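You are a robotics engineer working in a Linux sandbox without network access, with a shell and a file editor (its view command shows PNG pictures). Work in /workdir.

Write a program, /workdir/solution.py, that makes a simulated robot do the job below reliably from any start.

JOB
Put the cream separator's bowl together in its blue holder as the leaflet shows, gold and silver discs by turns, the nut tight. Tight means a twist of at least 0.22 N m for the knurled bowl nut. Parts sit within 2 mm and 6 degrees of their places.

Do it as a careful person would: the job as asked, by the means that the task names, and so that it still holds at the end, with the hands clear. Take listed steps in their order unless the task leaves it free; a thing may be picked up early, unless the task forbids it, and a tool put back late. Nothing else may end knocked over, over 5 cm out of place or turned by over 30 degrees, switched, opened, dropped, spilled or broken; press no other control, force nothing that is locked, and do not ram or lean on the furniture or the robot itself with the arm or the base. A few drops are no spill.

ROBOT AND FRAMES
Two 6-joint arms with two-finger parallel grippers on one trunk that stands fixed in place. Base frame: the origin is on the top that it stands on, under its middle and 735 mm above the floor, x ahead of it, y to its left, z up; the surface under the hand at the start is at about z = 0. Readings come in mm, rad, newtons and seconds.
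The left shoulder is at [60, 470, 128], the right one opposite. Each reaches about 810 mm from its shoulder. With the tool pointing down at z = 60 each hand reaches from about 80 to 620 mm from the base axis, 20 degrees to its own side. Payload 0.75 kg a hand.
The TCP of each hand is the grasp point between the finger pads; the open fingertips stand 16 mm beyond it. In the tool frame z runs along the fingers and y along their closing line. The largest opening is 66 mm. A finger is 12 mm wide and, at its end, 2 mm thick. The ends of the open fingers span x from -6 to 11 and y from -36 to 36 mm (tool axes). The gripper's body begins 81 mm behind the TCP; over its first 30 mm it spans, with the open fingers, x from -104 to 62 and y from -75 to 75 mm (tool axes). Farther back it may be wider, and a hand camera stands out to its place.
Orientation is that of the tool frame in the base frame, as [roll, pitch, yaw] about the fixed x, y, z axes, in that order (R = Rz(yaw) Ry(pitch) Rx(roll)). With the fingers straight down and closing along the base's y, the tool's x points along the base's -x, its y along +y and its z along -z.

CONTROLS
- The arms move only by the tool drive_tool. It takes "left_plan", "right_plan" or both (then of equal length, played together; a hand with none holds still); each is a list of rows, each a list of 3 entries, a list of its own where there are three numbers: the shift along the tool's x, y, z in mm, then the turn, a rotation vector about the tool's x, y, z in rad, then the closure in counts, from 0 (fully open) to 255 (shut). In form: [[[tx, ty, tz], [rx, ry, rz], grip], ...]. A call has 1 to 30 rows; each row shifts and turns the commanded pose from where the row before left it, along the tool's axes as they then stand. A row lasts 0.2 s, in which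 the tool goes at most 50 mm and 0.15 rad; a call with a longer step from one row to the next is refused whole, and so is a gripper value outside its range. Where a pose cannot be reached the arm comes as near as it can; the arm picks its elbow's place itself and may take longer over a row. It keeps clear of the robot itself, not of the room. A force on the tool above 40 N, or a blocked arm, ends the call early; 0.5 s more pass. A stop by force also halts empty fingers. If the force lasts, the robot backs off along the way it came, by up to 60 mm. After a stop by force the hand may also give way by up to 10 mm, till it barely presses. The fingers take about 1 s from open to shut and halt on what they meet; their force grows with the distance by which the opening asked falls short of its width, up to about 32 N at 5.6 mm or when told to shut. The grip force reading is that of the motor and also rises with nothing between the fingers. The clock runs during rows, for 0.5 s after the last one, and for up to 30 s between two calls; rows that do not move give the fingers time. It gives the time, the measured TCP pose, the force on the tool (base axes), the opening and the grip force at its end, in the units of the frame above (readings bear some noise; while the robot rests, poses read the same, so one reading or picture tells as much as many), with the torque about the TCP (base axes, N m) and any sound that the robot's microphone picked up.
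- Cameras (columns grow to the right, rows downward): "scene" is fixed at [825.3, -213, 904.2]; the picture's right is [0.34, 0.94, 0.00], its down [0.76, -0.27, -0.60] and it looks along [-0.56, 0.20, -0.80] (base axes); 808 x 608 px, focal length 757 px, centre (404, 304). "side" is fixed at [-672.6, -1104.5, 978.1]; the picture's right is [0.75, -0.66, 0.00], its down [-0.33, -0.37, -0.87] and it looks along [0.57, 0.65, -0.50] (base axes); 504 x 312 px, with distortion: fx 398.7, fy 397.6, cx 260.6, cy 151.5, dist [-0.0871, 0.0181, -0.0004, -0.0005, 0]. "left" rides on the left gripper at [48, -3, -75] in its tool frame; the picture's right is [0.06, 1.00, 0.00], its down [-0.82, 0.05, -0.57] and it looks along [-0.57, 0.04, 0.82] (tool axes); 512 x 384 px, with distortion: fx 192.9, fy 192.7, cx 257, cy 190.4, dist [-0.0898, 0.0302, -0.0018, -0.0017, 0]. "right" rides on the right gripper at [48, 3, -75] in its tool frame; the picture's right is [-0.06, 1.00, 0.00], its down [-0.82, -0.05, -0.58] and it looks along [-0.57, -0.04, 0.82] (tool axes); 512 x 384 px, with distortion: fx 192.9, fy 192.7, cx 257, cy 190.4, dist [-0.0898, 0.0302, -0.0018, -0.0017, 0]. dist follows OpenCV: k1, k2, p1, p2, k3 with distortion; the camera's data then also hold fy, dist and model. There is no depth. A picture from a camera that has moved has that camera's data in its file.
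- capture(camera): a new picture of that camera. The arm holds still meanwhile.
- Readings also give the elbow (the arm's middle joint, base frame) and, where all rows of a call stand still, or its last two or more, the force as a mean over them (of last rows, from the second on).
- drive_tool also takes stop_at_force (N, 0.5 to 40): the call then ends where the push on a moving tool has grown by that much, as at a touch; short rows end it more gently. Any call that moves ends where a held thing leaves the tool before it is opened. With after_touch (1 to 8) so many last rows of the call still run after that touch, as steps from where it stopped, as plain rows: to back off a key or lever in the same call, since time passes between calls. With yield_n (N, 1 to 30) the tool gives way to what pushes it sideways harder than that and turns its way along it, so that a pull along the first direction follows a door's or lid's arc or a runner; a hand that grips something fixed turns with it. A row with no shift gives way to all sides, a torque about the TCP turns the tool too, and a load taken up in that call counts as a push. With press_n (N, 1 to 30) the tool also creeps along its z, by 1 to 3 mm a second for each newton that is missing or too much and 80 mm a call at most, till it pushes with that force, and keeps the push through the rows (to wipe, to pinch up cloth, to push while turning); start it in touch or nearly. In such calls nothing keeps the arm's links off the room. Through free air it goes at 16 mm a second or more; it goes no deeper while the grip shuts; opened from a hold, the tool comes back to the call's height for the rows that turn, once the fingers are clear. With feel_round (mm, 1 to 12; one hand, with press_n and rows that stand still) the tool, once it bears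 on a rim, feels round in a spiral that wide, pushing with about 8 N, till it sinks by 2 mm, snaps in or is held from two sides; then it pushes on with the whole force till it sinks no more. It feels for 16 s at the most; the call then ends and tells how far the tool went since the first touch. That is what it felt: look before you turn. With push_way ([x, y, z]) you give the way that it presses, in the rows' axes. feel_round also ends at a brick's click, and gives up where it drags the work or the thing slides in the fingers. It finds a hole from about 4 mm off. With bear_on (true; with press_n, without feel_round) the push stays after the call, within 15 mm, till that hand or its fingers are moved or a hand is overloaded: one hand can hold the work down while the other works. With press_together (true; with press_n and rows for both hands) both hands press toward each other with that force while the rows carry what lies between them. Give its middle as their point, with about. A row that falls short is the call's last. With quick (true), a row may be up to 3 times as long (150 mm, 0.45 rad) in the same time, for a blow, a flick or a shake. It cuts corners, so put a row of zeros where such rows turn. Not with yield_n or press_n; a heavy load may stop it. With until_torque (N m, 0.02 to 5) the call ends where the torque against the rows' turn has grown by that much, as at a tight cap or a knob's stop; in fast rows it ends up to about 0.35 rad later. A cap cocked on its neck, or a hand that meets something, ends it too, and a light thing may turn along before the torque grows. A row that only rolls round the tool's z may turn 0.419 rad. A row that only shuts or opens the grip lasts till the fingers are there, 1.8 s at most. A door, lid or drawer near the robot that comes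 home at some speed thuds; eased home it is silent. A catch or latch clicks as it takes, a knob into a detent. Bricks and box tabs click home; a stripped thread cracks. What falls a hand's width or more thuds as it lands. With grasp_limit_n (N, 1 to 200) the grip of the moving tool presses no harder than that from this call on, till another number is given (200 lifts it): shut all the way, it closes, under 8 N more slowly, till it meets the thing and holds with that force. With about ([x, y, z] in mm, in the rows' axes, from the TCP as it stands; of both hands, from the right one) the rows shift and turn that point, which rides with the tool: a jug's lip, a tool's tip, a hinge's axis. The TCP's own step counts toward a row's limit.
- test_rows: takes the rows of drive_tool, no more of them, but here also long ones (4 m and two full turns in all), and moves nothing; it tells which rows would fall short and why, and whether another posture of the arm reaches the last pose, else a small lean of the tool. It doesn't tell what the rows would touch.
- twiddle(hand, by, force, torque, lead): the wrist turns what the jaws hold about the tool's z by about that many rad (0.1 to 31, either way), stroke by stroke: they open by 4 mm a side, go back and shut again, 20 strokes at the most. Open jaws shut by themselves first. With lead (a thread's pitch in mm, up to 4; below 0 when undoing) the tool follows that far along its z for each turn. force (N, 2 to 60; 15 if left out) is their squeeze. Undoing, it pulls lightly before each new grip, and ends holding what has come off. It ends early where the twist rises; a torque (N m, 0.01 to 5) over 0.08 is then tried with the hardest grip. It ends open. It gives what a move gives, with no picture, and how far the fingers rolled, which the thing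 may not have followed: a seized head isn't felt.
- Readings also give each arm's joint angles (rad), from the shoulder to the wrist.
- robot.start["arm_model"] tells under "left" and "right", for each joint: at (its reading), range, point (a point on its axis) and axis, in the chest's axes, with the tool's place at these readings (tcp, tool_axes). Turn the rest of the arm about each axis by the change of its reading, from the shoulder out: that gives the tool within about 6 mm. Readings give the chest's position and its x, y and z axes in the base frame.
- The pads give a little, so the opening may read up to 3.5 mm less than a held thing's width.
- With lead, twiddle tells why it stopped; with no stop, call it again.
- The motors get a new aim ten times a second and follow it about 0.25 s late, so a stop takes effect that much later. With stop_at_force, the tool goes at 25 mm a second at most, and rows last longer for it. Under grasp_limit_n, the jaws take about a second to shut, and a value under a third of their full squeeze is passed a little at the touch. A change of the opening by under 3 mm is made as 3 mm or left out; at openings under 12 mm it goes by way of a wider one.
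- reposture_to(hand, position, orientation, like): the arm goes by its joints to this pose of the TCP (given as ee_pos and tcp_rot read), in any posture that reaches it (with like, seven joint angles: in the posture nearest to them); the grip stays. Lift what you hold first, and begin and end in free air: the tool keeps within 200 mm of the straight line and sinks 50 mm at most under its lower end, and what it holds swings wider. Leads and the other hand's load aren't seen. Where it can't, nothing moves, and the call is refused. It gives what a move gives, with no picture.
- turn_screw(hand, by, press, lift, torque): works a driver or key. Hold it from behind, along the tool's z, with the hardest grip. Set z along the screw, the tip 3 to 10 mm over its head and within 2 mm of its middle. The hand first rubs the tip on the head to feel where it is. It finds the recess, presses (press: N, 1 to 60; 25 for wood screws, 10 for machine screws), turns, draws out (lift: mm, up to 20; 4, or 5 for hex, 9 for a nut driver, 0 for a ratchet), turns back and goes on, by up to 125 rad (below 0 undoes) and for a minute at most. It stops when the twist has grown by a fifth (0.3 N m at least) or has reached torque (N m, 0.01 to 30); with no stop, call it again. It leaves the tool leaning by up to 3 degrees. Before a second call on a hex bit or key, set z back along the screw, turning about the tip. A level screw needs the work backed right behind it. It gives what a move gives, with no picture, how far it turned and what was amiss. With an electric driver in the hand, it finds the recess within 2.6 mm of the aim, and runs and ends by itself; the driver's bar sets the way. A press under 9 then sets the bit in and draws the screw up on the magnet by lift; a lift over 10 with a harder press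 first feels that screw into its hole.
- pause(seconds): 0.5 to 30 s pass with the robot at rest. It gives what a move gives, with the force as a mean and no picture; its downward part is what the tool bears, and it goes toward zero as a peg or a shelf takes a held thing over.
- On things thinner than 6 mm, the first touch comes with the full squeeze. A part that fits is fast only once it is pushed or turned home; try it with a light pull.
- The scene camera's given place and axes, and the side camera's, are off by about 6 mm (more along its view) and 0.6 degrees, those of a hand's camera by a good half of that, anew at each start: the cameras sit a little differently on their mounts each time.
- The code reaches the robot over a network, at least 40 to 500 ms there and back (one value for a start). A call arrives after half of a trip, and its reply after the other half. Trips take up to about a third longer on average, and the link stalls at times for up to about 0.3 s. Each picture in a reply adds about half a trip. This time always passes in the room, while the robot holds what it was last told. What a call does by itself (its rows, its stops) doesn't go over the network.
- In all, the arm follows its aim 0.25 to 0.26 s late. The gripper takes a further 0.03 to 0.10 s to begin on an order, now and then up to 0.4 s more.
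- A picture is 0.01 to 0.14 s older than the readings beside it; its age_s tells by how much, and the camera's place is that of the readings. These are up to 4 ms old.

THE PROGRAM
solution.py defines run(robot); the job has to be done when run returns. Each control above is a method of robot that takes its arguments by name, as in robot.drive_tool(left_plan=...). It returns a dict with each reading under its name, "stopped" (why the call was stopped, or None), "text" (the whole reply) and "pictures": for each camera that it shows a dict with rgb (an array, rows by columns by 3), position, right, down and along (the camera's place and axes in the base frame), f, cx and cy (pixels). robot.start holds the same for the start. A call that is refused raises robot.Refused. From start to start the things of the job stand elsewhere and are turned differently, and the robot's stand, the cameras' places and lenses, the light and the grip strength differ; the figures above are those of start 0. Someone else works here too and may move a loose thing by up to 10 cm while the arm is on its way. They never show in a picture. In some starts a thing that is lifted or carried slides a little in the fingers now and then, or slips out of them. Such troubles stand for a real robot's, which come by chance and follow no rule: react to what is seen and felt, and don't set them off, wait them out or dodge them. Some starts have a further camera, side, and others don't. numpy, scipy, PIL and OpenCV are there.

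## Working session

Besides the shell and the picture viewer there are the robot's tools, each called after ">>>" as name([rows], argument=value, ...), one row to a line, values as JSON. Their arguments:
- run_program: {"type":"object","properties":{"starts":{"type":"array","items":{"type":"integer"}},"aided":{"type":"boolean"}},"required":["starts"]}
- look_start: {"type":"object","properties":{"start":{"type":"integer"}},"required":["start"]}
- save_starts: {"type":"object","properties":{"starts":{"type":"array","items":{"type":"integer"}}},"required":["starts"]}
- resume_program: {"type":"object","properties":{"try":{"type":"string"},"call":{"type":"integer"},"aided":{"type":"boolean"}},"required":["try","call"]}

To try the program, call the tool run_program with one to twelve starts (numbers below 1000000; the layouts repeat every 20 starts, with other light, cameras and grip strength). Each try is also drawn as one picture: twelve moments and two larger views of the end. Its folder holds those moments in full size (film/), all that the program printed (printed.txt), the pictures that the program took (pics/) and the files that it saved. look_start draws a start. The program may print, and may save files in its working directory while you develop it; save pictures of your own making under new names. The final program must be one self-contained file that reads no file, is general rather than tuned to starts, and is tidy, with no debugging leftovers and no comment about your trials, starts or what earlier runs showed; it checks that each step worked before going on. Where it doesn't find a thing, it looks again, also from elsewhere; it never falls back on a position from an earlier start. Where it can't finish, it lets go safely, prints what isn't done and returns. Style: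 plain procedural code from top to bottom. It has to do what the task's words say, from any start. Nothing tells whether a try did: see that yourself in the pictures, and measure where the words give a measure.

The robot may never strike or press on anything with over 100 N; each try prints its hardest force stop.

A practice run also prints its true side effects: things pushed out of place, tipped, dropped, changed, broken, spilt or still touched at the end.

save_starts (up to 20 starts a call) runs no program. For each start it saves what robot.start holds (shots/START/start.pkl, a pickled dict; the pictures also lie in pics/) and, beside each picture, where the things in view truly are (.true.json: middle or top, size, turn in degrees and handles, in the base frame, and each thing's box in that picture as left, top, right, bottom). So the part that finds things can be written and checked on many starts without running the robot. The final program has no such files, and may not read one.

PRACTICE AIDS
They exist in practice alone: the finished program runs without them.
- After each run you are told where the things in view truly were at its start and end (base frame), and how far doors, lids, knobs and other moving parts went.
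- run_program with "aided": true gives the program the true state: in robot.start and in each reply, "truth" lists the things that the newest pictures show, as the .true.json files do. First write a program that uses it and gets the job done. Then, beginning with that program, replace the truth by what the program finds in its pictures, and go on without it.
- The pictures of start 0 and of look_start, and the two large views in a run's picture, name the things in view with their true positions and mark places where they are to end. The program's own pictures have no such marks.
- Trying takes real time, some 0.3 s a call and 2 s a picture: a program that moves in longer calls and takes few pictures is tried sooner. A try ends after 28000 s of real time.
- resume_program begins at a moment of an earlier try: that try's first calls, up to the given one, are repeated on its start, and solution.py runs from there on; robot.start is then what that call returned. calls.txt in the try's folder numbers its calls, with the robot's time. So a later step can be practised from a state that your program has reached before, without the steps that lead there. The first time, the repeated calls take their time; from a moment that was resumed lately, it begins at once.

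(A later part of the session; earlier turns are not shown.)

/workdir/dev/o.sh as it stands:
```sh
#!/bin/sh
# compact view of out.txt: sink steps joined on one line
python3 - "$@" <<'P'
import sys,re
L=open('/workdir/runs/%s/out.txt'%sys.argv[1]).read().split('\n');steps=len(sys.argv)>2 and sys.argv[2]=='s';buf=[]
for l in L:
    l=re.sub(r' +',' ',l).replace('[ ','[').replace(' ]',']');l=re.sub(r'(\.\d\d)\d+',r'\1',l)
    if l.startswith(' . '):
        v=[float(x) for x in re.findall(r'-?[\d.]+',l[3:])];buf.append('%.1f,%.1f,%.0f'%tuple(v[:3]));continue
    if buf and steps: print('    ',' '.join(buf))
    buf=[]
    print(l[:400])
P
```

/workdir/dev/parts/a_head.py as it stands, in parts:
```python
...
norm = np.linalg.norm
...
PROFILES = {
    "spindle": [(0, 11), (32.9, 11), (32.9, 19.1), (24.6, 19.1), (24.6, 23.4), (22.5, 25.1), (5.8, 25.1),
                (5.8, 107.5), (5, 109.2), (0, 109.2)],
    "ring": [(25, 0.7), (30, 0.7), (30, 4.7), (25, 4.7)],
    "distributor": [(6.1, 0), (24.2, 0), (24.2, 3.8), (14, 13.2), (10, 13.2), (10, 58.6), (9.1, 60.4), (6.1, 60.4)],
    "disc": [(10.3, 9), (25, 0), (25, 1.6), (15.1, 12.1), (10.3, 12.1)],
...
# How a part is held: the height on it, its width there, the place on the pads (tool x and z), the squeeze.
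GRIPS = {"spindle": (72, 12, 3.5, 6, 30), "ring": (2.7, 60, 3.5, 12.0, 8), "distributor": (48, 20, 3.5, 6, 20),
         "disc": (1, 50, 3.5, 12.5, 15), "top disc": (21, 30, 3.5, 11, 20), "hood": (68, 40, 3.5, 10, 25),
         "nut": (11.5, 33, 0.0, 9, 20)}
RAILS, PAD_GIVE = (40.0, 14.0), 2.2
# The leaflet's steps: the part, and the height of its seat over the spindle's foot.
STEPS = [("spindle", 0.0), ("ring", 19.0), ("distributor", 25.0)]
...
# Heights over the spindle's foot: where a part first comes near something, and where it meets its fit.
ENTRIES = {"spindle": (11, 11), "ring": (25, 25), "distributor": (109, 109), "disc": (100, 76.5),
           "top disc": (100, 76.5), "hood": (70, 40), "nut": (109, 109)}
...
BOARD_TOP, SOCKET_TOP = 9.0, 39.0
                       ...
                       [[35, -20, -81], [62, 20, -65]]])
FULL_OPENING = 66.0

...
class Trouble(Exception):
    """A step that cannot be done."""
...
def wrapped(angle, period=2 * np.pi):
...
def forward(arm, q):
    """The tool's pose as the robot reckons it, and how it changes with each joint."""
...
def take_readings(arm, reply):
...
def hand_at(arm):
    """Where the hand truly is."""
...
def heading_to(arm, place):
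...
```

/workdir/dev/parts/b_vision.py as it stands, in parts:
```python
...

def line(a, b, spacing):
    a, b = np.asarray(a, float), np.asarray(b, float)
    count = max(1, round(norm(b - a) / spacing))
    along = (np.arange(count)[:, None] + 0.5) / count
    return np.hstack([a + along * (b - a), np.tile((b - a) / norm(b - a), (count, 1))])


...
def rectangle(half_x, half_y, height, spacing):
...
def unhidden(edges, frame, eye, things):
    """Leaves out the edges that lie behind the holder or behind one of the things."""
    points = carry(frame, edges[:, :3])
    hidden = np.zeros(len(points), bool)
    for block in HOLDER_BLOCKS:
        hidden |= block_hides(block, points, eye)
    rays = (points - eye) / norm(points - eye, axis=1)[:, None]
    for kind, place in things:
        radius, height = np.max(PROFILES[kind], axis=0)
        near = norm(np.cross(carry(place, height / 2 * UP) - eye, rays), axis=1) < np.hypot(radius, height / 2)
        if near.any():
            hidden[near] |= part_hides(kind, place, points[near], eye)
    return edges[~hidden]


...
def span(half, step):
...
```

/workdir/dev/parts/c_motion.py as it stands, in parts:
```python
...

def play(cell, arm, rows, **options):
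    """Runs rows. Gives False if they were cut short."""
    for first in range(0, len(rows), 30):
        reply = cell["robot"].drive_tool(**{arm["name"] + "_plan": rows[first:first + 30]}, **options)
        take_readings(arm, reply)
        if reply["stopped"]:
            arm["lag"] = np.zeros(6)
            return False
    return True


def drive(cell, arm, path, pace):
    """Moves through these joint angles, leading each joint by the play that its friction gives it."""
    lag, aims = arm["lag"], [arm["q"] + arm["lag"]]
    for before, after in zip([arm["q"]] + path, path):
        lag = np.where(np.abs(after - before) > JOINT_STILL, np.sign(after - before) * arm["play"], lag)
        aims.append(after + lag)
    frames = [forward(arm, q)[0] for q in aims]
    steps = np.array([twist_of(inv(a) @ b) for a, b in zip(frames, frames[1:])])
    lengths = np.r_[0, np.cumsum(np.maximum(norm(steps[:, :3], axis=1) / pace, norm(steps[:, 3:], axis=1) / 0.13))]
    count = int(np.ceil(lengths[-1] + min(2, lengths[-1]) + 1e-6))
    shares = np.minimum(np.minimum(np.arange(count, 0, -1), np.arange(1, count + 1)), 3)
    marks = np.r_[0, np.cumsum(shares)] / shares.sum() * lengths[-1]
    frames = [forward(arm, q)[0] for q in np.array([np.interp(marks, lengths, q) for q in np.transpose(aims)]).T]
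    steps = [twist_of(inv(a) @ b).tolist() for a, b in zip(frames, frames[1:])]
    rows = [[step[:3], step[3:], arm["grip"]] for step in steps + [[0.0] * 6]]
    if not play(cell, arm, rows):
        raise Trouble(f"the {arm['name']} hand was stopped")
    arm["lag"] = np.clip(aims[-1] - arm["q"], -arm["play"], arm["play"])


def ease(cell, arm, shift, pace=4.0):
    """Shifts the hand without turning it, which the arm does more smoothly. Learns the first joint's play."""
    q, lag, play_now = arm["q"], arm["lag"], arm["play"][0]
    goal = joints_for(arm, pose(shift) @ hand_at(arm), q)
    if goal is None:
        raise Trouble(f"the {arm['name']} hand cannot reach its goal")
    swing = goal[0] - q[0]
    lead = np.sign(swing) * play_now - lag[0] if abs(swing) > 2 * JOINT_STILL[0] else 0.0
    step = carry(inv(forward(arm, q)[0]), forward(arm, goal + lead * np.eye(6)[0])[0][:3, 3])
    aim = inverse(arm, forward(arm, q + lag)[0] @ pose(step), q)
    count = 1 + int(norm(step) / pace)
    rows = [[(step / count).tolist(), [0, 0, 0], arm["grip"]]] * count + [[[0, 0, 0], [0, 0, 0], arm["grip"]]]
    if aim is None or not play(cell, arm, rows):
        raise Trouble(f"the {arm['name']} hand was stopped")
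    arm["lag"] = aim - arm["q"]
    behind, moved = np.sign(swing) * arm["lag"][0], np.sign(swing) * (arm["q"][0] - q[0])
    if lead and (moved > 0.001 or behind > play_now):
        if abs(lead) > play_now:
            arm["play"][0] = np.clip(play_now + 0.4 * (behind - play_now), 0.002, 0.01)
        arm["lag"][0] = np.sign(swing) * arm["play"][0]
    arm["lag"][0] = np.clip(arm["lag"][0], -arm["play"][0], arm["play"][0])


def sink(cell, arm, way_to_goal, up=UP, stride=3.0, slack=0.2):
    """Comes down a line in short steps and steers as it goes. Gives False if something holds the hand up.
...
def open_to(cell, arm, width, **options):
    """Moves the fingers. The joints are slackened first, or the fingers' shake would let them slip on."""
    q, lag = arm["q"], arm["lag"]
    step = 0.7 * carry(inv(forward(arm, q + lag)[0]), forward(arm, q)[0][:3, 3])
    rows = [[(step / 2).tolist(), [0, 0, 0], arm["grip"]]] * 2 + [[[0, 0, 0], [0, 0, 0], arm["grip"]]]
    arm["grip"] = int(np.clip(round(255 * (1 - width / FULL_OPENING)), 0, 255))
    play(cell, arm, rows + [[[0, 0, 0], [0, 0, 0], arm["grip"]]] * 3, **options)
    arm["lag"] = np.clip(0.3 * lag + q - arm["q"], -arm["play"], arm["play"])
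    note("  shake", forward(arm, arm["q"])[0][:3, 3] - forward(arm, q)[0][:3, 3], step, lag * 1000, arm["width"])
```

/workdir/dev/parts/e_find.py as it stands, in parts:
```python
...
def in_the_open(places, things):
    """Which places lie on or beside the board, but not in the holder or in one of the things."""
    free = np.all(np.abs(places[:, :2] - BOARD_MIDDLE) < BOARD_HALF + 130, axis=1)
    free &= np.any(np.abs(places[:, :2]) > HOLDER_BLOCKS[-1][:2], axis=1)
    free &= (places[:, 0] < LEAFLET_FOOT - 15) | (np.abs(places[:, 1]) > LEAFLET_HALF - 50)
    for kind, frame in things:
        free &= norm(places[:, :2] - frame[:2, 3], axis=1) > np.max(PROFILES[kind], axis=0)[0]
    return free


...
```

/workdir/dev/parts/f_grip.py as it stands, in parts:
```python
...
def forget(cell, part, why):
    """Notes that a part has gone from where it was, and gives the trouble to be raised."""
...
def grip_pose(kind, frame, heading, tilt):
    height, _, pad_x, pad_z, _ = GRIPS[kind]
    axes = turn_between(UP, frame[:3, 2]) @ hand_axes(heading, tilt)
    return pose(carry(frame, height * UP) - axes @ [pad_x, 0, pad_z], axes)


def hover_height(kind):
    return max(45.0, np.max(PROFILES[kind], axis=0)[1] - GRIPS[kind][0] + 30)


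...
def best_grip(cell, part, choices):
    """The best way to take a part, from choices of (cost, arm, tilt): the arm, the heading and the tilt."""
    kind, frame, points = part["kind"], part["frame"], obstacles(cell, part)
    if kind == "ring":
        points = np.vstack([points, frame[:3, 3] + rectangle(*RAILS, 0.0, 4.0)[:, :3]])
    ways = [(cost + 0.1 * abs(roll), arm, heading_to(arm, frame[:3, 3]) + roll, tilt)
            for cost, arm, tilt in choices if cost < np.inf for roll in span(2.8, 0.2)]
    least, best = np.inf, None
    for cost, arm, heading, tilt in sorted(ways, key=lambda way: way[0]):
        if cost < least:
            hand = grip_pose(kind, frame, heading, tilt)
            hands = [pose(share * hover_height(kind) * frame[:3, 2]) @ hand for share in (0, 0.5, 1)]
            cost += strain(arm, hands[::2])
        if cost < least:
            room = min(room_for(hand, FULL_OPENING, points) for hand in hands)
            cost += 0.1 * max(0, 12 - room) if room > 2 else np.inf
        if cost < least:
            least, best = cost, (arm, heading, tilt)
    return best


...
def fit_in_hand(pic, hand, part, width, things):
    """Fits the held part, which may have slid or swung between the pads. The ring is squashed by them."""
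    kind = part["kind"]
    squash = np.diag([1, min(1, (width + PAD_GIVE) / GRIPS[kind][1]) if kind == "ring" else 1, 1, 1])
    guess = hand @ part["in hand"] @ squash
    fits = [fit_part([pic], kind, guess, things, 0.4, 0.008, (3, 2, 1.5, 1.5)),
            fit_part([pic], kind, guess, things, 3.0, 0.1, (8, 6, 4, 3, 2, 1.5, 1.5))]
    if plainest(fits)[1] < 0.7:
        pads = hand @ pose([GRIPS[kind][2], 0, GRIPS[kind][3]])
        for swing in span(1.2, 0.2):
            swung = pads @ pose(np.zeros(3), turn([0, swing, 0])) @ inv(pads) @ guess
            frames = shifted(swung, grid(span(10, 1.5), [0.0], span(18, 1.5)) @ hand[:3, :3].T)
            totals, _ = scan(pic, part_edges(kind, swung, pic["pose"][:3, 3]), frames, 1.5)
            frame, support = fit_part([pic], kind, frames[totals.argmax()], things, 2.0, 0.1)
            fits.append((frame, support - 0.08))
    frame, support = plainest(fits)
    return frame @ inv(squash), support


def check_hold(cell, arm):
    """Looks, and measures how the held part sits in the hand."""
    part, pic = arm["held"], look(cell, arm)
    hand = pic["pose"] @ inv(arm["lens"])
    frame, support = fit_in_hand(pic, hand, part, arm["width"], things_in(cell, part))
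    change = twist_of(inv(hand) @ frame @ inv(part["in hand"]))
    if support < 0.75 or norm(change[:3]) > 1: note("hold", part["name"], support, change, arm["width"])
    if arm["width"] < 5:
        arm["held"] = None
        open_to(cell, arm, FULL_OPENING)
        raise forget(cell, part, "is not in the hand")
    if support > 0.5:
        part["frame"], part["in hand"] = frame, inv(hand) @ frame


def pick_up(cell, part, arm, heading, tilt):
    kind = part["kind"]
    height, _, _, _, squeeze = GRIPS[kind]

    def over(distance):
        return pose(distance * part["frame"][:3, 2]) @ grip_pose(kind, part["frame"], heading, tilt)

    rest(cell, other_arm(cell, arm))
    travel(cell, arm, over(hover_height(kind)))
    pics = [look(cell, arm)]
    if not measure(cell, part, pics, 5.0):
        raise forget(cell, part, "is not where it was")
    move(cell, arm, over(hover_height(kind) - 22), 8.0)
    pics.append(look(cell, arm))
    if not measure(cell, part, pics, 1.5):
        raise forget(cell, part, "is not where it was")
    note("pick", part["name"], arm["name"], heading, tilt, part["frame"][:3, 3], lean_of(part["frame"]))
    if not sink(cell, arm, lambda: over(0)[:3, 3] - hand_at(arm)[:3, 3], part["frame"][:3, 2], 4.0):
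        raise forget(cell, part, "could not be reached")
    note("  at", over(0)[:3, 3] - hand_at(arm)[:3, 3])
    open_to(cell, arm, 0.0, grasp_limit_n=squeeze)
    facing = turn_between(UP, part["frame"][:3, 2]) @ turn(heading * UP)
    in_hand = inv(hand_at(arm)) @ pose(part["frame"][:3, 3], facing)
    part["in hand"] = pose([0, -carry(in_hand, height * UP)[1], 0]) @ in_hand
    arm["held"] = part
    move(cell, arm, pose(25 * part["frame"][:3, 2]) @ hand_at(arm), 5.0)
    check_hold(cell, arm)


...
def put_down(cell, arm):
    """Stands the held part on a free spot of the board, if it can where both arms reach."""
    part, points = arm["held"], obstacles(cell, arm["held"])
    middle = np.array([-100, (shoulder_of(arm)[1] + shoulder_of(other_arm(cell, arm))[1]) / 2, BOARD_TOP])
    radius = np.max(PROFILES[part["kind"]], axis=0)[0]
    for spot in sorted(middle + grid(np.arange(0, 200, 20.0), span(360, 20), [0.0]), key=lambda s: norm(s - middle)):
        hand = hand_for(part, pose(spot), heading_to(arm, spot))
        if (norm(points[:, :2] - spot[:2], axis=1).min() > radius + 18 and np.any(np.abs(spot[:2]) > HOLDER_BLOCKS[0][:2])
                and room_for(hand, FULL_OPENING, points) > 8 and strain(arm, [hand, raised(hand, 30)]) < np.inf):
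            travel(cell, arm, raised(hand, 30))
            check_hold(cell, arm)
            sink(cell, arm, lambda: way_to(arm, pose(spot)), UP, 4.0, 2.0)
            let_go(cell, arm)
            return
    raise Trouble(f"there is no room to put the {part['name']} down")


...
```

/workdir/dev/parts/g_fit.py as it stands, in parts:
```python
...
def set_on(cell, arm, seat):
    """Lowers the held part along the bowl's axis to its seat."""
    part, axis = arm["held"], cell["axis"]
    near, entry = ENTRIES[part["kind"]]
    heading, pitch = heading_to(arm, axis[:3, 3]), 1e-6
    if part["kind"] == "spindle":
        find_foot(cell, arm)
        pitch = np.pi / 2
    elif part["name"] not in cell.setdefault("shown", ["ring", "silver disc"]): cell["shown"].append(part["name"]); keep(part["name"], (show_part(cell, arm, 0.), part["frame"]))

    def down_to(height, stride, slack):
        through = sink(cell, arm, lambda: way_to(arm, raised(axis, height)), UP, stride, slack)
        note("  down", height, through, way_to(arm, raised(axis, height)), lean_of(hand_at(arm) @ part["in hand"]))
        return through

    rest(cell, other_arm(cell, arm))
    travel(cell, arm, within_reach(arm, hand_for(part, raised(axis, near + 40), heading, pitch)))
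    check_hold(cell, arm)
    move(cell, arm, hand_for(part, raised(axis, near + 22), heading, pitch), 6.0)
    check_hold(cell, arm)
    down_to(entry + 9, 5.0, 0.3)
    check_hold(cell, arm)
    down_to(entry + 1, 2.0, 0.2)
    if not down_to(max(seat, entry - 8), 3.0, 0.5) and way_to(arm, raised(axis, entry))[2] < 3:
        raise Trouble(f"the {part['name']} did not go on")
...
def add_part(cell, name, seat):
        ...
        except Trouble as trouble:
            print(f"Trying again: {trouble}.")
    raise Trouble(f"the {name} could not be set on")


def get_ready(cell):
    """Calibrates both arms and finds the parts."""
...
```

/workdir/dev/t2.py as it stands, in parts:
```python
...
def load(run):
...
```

```bash
cd /workdir; python3 - <<'E'
p='dev/parts/c_motion.py';s=open(p).read()
a=s.index('def play');b=s.index('def drive')
s=s[:a]+'''def play(cell, arm, rows, **options):
    """Runs rows, and sees that they ran through and that the hand still has its load."""
    for first in range(0, len(rows), 30):
        reply = cell["robot"].drive_tool(**{arm["name"] + "_plan": rows[first:first + 30]}, **options)
        take_readings(arm, reply)
        if reply["stopped"]:
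            take_readings(arm, cell["robot"].pause(seconds=1.5))
            arm["lag"] = np.zeros(6)
        part = arm["held"]
        if part and arm["width"] < 0.72 * GRIPS[part["kind"]][1]:
            part["frame"], arm["held"] = hand_at(arm) @ part["in hand"], None
            raise forget(cell, part, "is not in the hand")
        if reply["stopped"]:
            raise Trouble(f"the {arm['name']} hand was stopped")


'''+s[b:]
s=s.replace('''    if not play(cell, arm, rows):
        raise Trouble(f"the {arm['name']} hand was stopped")
''','''    play(cell, arm, rows)
''')
s=s.replace('''    if aim is None or not play(cell, arm, rows):
        raise Trouble(f"the {arm['name']} hand was stopped")
''','''    if aim is None:
        raise Trouble(f"the {arm['name']} hand cannot reach its goal")
    play(cell, arm, rows)
''')
s=s.replace('''forward(arm, q)[0][:3, 3], step, lag * 1000, arm["width"])''','''forward(arm, q)[0][:3, 3], lag[:3] * 1000, arm["width"])''')
open(p,'w').write(s)
p='dev/parts/f_grip.py';s=open(p).read()
a=s.index('    if arm["width"] < 5:');b=s.index('    if support > 0.5:\n        part["frame"]')
s=s[:a]+s[b:]
s=s.replace('min(1, (width + PAD_GIVE) / GRIPS[kind][1])','(width + PAD_GIVE) / (2 * radius_of(kind))')
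s=s.replace('''    height, _, pad_x, pad_z, _ = GRIPS[kind]
''','''    height, _, pad_x, pad_z, _ = GRIPS[kind]
    if frame[2, 3] < BOARD_TOP + 5:
        height = max(height, FINGERTIP - pad_z - 1)
''')
s=s.replace('''    if kind == "ring":
        points = np.vstack([points, frame[:3, 3] + rectangle(*RAILS, 0.0, 4.0)[:, :3]])
    ways = [(cost + 0.1 * abs(roll), arm, heading_to(arm, frame[:3, 3]) + roll, tilt)
            for cost, arm, tilt in choices if cost < np.inf for roll in span(2.8, 0.2)]
''','''    on_rails = kind == "ring" and frame[2, 3] > BOARD_TOP + 5
    headings = [np.pi / 2, -np.pi / 2] if on_rails else np.arange(-16, 16) * np.pi / 16
    ways = [(cost + 0.1 * abs(wrapped(heading - heading_to(arm, frame[:3, 3]))), arm, heading, tilt)
            for cost, arm, tilt in choices if cost < np.inf for heading in headings]
''')
s=s.replace('''    if not sink(cell, arm, lambda: over(0)[:3, 3] - hand_at(arm)[:3, 3], part["frame"][:3, 2], 4.0):
''','''    sink(cell, arm, lambda: over(0)[:3, 3] - hand_at(arm)[:3, 3], part["frame"][:3, 2], 4.0)
    if norm(over(0)[:3, 3] - hand_at(arm)[:3, 3]) > 5:
''')
s=s.replace('''    radius = np.max(PROFILES[part["kind"]], axis=0)[0]
''','''    radius = radius_of(part["kind"])
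''')
s=s.replace('np.max(PROFILES[kind], axis=0)[1]','height_of(kind)')
open(p,'w').write(s)
p='dev/parts/e_find.py';s=open(p).read()
s=s.replace('np.max(PROFILES[kind], axis=0)[1]','height_of(kind)').replace('np.max(PROFILES[kind], axis=0)[0]','radius_of(kind)')
open(p,'w').write(s)
p='dev/parts/b_vision.py';s=open(p).read()
s=s.replace('''def line(a, b, spacing):''','''def radius_of(kind):
    return max(radius for radius, _ in PROFILES[kind])


def height_of(kind):
    return max(height for _, height in PROFILES[kind])


def line(a, b, spacing):''').replace('radius, height = np.max(PROFILES[kind], axis=0)','radius, height = radius_of(kind), height_of(kind)')
open(p,'w').write(s)
p='dev/parts/a_head.py';s=open(p).read()
s=s.replace("RAILS, PAD_GIVE = (40.0, 14.0), 2.2\n","")
s=s.replace("FULL_OPENING = 66.0","FULL_OPENING, FINGERTIP, PAD_GIVE = 66.0, 16.3, 2.2")
s=s.replace('"ring": (2.7, 60, 3.5, 12.0, 8)','"ring": (2.7, 28, 3.5, 11.5, 8)').replace('"ring": (25, 25)','"ring": (95, 30)')
open(p,'w').write(s)
p='dev/parts/g_fit.py';s=open(p).read()
s=s.replace('''            print(f"Trying again: {trouble}.")
''','''            print(f"Trying again: {trouble}.")
        for arm in cell["arms"]:
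            if arm["grip"] and not arm["held"]:
                open_to(cell, arm, FULL_OPENING)
''')
s=s.replace("down_to(entry + 9, 5.0, 0.3)","down_to(entry + 9, 6.0, 0.3)")
s=s.replace('''    if not down_to(max(seat, entry - 8), 3.0, 0.5) and''','''    if part["kind"] == "ring": down_to(26,2.0,0.2);check_hold(cell,arm);return
    if not down_to(max(seat, entry - 8), 3.0, 0.5) and''')
open(p,'w').write(s)
E
sh dev/build.sh
```

```text
(no output)
```

>>> run_program(starts=[0], aided=true)

```text
start 0: the program ran to its end; ended at 984 s after 668 calls; force stops 0; side effects: none; picture: runs/016_start0/film.png
truly, at the start (base frame, mm): bowl spindle middle [464.0, -147.0, 64.0], turned 66.0 degrees; sealing ring middle [415.0, -260.0, 22.0], turned -90.0 degrees; milk distributor middle [353.0, -391.0, 39.0], turned -34.0 degrees; pipped disc middle [340.0, 270.0, 32.0], turned -90.0 degrees; plain disc middle [250.0, 185.0, 32.0], turned -90.0 degrees; pipped disc middle [250.0, 355.0, 32.0], turned -90.0 degrees; plain disc middle [340.0, 185.0, 32.0], turned -90.0 degrees; pipped disc middle [430.0, 270.0, 32.0], turned -90.0 degrees; plain disc middle [340.0, 355.0, 32.0], turned -90.0 degrees; pipped disc middle [430.0, 185.0, 32.0], turned -90.0 degrees; plain disc middle [250.0, 270.0, 32.0], turned -90.0 degrees; necked top disc middle [430.0, 355.0, 39.0], turned -90.0 degrees; bowl hood middle [261.0, -390.0, 46.0], turned 38.0 degrees; knurled bowl nut middle [285.0, -295.0, 18.0], turned -90.0 degrees; separator bowl holder middle [335.0, 15.0, 24.0], turned -90.0 degrees; separator parts board middle [345.0, 15.0, 20.0], turned -90.0 degrees
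truly, at the end (base frame, mm): bowl spindle middle [335.0, 15.0, 83.0], turned 90.0 degrees; sealing ring middle [335.0, 14.0, 50.0], turned -121.0 degrees; milk distributor middle [335.0, 15.0, 83.0], turned 15.0 degrees; pipped disc middle [335.0, 14.0, 73.0], turned -112.0 degrees; plain disc middle [335.0, 15.0, 77.0], turned -96.0 degrees; pipped disc middle [334.0, 15.0, 91.0], turned -112.0 degrees; plain disc middle [335.0, 14.0, 68.0], turned -108.0 degrees; pipped disc middle [335.0, 14.0, 82.0], turned -126.0 degrees; plain disc middle [334.0, 15.0, 95.0], turned -127.0 degrees; pipped disc middle [335.0, 15.0, 64.0], turned -115.0 degrees; plain disc middle [334.0, 14.0, 86.0], turned -102.0 degrees; necked top disc middle [334.0, 15.0, 107.0], turned -136.0 degrees; bowl hood middle [334.0, 14.0, 89.0], turned 75.0 degrees; knurled bowl nut middle [285.0, -295.0, 18.0], turned -90.0 degrees; separator bowl holder middle [335.0, 15.0, 24.0], turned -90.0 degrees; separator parts board middle [345.0, 15.0, 20.0], turned -90.0 degrees
ok calls 669 cpu 71
```

```bash
cd /workdir; dev/o.sh 016_start0 | grep -v shake | head -150
```

```text
[('hood', [-74.0, -406.0, 9.0], 0.72)] 14
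===== 0 spindle # 42
pick spindle right 0.58 0.24 [129.33 -161.83 8.64] 0.0
 at [0.11 -0.47 -0.12]
foot 0.56 0.82
foot 0.54 0.86
 down 20 True [-0.74 1.04 0.06] 0.00
 down 12 True [-0.1 -1.2 -0.42] 0.00
 down 3 True [0.34 0.32 1.58] 0.00
 down -6.0 False [-1.25 -1.83 -5.55] 0.02
seated True [-0.26 -0.15 -0.35] 0.0
 TRUE #95 bowspi(0,0) 28-137 t0
===== 1 ring # 95
pick ring right 1.57 0.24 [80.03 -275.3 18.95] 0.0
 at [0.32 -0.43 0.51]
hold ring 0.82 [-0.93 -0.23 3.21 0.01 -0.06 -0.01] 28.9
hold ring 0.73 [-0.04 -0.01 0.14 -0. 0. -0.] 28.9
 down 39 True [-0.65 -0.71 0.41] 0.02
hold ring 0.82 [0.38 0.03 -1.49 -0.01 0.03 0.01] 59.4
 down 31 True [-0.12 0.64 0.99] 0.01
 down 26 True [-0.45 -0.02 -0.4] 0.01
seated True [0.42 -0.81 19.38] 0.0
 TRUE #139 bowspi(0,0) 28-137 t0 searin(-1,-1) 47-52 t0
===== 2 distributor # 139
pick distributor right 0.19 0.32 [18.19 -405.99 8.96] 0.0
 at [-0.66 -0.14 0.43]
 down 118 True [-0.41 -1.1 -0.31] 0.01
 down 110 True [0.05 -0.12 0.23] 0.00
 down 101 True [0.49 -0.1 0.33] 0.00
 down 19.0 False [-0.75 -2.13 -5.49] 0.02
seated True [-0.75 -0.22 24.55] 0.0
 TRUE #196 bowspi(0,0) 28-137 t0 searin(-1,0) 47-52 t0 mildis(-1,0) 53-113 t0
===== 3 gold disc # 196
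pick gold disc left -0.58 0.16 [95.03 170.33 26.] 0.0
 at [0.58 -1.71 0.8]
 down 85.5 True [0.31 -0.55 0.32] 0.00
 down 77.5 True [0.91 0.36 -0.24] 0.01
 down 68.5 True [-1.18 0.54 -0.51] 0.02
 down 22.0 False [-1.6 1.17 -7.17] 0.04
hold gold disc 0.91 [-0.6 0.01 -1.14 -0. 0.04 0.] 49.0
seated True [0.73 -0.1 30.34] 0.0
 TRUE #253 bowspi(0,0) 28-137 t0 searin(0,-1) 47-52 t0 mildis(0,-1) 53-113 t0 pipdis(0,0) 58-70 t0
===== 4 silver disc # 253
pick silver disc left -0.78 0.16 [5.04 170.19 25.83] 0.0
 at [-0.68 -0.77 0.34]
hold silver disc 0.95 [-1.52 -0.02 -0.68 -0. -0. 0.] 47.6
 down 85.5 True [-0.44 0.35 -0.18] 0.01
 down 77.5 True [-0.18 -1.01 1.22] 0.01
 down 68.5 True [-0.57 -0.03 -0.13] 0.02
 down 25.0 False [-1.85 2.42 -37.16] 0.07
hold silver disc 0.80 [2.72 -0.02 -2.07 -0.01 -0.25 -0.] 47.6
seated False [1.73 -2.99 64.24] 0.31
 TRUE #300 bowspi(0,0) 28-137 t0 searin(-1,-1) 47-52 t0 mildis(-1,0) 53-113 t0 pipdis(0,1) 58-70 t0 pladis(0,1) 63-75 t0
===== 5 gold disc # 300
pick gold disc left -0.58 0.16 [4.93 255.34 25.41] 0.0
 at [0.18 -0.09 -0.37]
 down 85.5 True [1.02 -0.1 1.88] 0.00
 down 77.5 True [-0.46 -0.56 -0.7] 0.00
 down 68.5 True [-0.43 -0.78 2.08] 0.00
 down 28.0 False [-0.84 1.8 -11.66] 0.02
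hold gold disc 0.0 [-0.22 -0.01 -0.05 0. 0. -0.] 49.1
seated True [-0.72 0.5 39.57] 0.0
 TRUE #347 bowspi(0,0) 28-137 t0 searin(-1,-1) 47-52 t0 mildis(-1,0) 53-113 t0 pipdis(0,1) 58-70 t0 pladis(-1,0) 63-75 t0 pipdis(-1,1) 67-79 t0
===== 6 silver disc # 347
pick silver disc left -0.98 0.16 [-85.16 170.26 26.27] 0.0
 at [-0.53 -0.1 0.]
hold silver disc 0.92 [-0.98 0. -0.37 -0. -0. 0.] 49.0
 down 85.5 True [0.07 0.56 -0.08] 0.00
 down 77.5 True [0.14 0.13 -0.09] 0.00
 down 68.5 True [0.64 -0.72 0.61] 0.00
 down 31.0 False [-1.74 1.47 -11.28] 0.03
hold silver disc 0.0 [0.19 0.07 -0.01 -0. 0. 0.] 49.0
seated True [0.01 0.17 43.96] 0.0
 TRUE #395 bowspi(0,-1) 28-137 t0 searin(0,-1) 47-52 t0 mildis(0,-1) 53-113 t0 pipdis(0,0) 58-70 t0 pladis(0,-1) 63-75 t0 pipdis(0,-1) 67-79 t0 pladis(0,0) 72-84 t0
===== 7 gold disc # 395
pick gold disc left -0.39 0.08 [94.86 255.4 25.82] 0.0
 at [-1.1 0.36 -0.02]
 down 85.5 True [-0.51 -0.22 1.24] 0.00
 down 77.5 True [0.1 -1.11 -0.5] 0.00
 down 68.5 True [0.47 -0.24 -0.12] 0.00
 down 34.0 False [-0.62 1.85 -14.4] 0.02
hold gold disc 0.69 [16.43 0.98 16.47 -0.02 -0.45 -0.] 48.8
seated True [-4.61 4.72 33.54] 0.0
 TRUE #437 bowspi(0,-1) 28-137 t0 searin(0,-1) 47-52 t0 mildis(0,-1) 53-113 t0 pipdis(0,0) 58-70 t0 pladis(0,-1) 63-75 t0 pipdis(0,-1) 67-79 t0 pladis(-1,0) 72-84 t0 pipdis(-1,-1) 76-88 t0
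===== 8 silver disc # 437
pick silver disc left -0.78 0.16 [-85.26 255.41 26.16] 0.0
 at [-0.03 -0.52 0.91]
 down 85.5 True [-0.46 -0.96 0.64] 0.00
 down 77.5 True [0.44 -0.34 1.29] 0.00
 down 68.5 True [0.54 0.02 0.47] 0.00
 down 37.0 False [-0.72 2.08 -18.03] 0.02
hold silver disc 0.0 [-0.11 0.01 -0.01 -0. -0. 0.] 47.7
seated False [0.54 -2.37 54.84] 0.03
 TRUE #481 bowspi(0,-1) 28-137 t0 searin(0,-1) 47-52 t0 mildis(0,-1) 53-113 t0 pipdis(0,-1) 58-70 t0 pladis(0,-2) 62-74 t0 pipdis(0,-2) 67-79 t0 pladis(0,-1) 71-83 t0 pipdis(0,-1) 76-88 t0 pladis(0,-2) 80-92 t0
===== 9 gold disc # 481
pick gold disc left -0.58 0.16 [-85.09 340.01 25.18] 0.0
 at [-0.29 0.22 0.24]
 down 85.5 True [-0.1 -0.1 1.87] 0.00
 down 77.5 True [0.09 -0.25 -0.09] 0.00
 down 68.5 True [-0.23 -0.71 -0.7] 0.00
 down 40.0 False [-1.99 2.29 -14.41] 0.02
hold gold disc 0.0 [-0.04 0.03 -0.02 -0. 0. 0.] 49.0
seated True [0.37 -0.48 57.28] 0.0
 TRUE #527 bowspi(0,-1) 28-137 t0 searin(0,-1) 47-52 t0 mildis(0,-1) 53-113 t0 pipdis(1,-1) 58-70 t0 pladis(0,-2) 62-74 t0 pipdis(0,-2) 67-79 t0 pladis(0,-1) 71-83 t0 pipdis(0,-1) 76-88 t0 pladis(0,-2) 80-92 t0 pipdis(0,-1) 85-97 t0
===== 10 silver disc # 527
pick silver disc left -0.39 0.16 [4.86 340.13 26.37] 0.0
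 at [0.11 0.25 0.76]
 down 85.5 True [-0.53 -0.03 1.96] 0.00
 down 77.5 True [-0.39 -0.3 1.5] 0.00
 down 68.5 True [-0.1 -0.45 0.36] 0.00
 down 43.0 False [-1.04 1.48 -18.84] 0.03
seated True [-0.06 -0.04 61.53] 0.0
 TRUE #571 bowspi(0,-1) 28-137 t0 searin(0,-1) 47-52 t0 mildis(0,0) 53-113 t0 pipdis(0,0) 58-70 t0 pladis(0,-1) 62-74 t0 pipdis(0,-1) 67-79 t0 pladis(0,0) 71-83 t0 pipdis(-1,-1) 76-88 t0 pladis(0,-1) 80-92 t0 pipdis(-1,0) 85-97 t0 pladis(0,0) 89-101 t0
===== 11 top disc # 571
pick top disc left -0.19 0.16 [94.73 340.22 26.39] 0.0
 at [-0.52 0.29 -0.31]
 down 85.5 True [-0.6 -0.51 0.54] 0.00
 down 77.5 True [-0.58 -0.37 -0.06] 0.00
 down 68.5 True [0.27 -0.24 0.33] 0.00
 down 46.0 False [-0.83 1.7 -20.54] 0.03
seated True [-0.62 -0.05 66.4] 0.0
 TRUE #617 bowspi(0,-1) 28-137 t0 searin(0,-1) 47-52 t0 mildis(0,-1) 53-113 t0 pipdis(0,0) 58-70 t0 pladis(0,-2) 62-74 t0 pipdis(0,-2) 67-79 t0 pladis(0,-1) 71-83 t0 pipdis(0,-1) 76-88 t0 pladis(0,-2) 80-92 t0 pipdis(-1,-1) 85-97 t0 pladis(0,0) 89-101 t0 topdis(-1,-1) 94-120 t0
===== 12 hood # 617
pick hood right 0.39 0.32 [-74.24 -405.09 9.35] 0.0
 at [0.75 -0.06 -0.03]
 down 49 True [2.23 -0.63 0.15] 0.01
 down 41 True [-0.29 0.46 1.68] 0.01
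 down 32 True [0.62 0.45 0.07] 0.00
 down 18.0 False [-0.47 -1.34 -6.16] 0.02
seated True [-0.72 -0.64 23.8] 0.0
 TRUE #668 bowspi(0,0) 28-137 t0 searin(0,-1) 47-52 t0 bowhoo(-1,-1) 52-127 t0 mildis(0,0) 53-113 t0 pipdis(0,0) 58-70 t0 pladis(0,-1) 62-74 t0 pipdis(0,-1) 67-79 t0 pladis(0,0) 71-83 t0 pipdis(0,-1) 76-88 t0 pladis(-1,-1) 80-92 t0 pipdis(-1,0) 85-97 t0 pladis(-1,0) 89-101 t0 topdis(-1,0) 94-120 t0
===== 13 nut # 668
```

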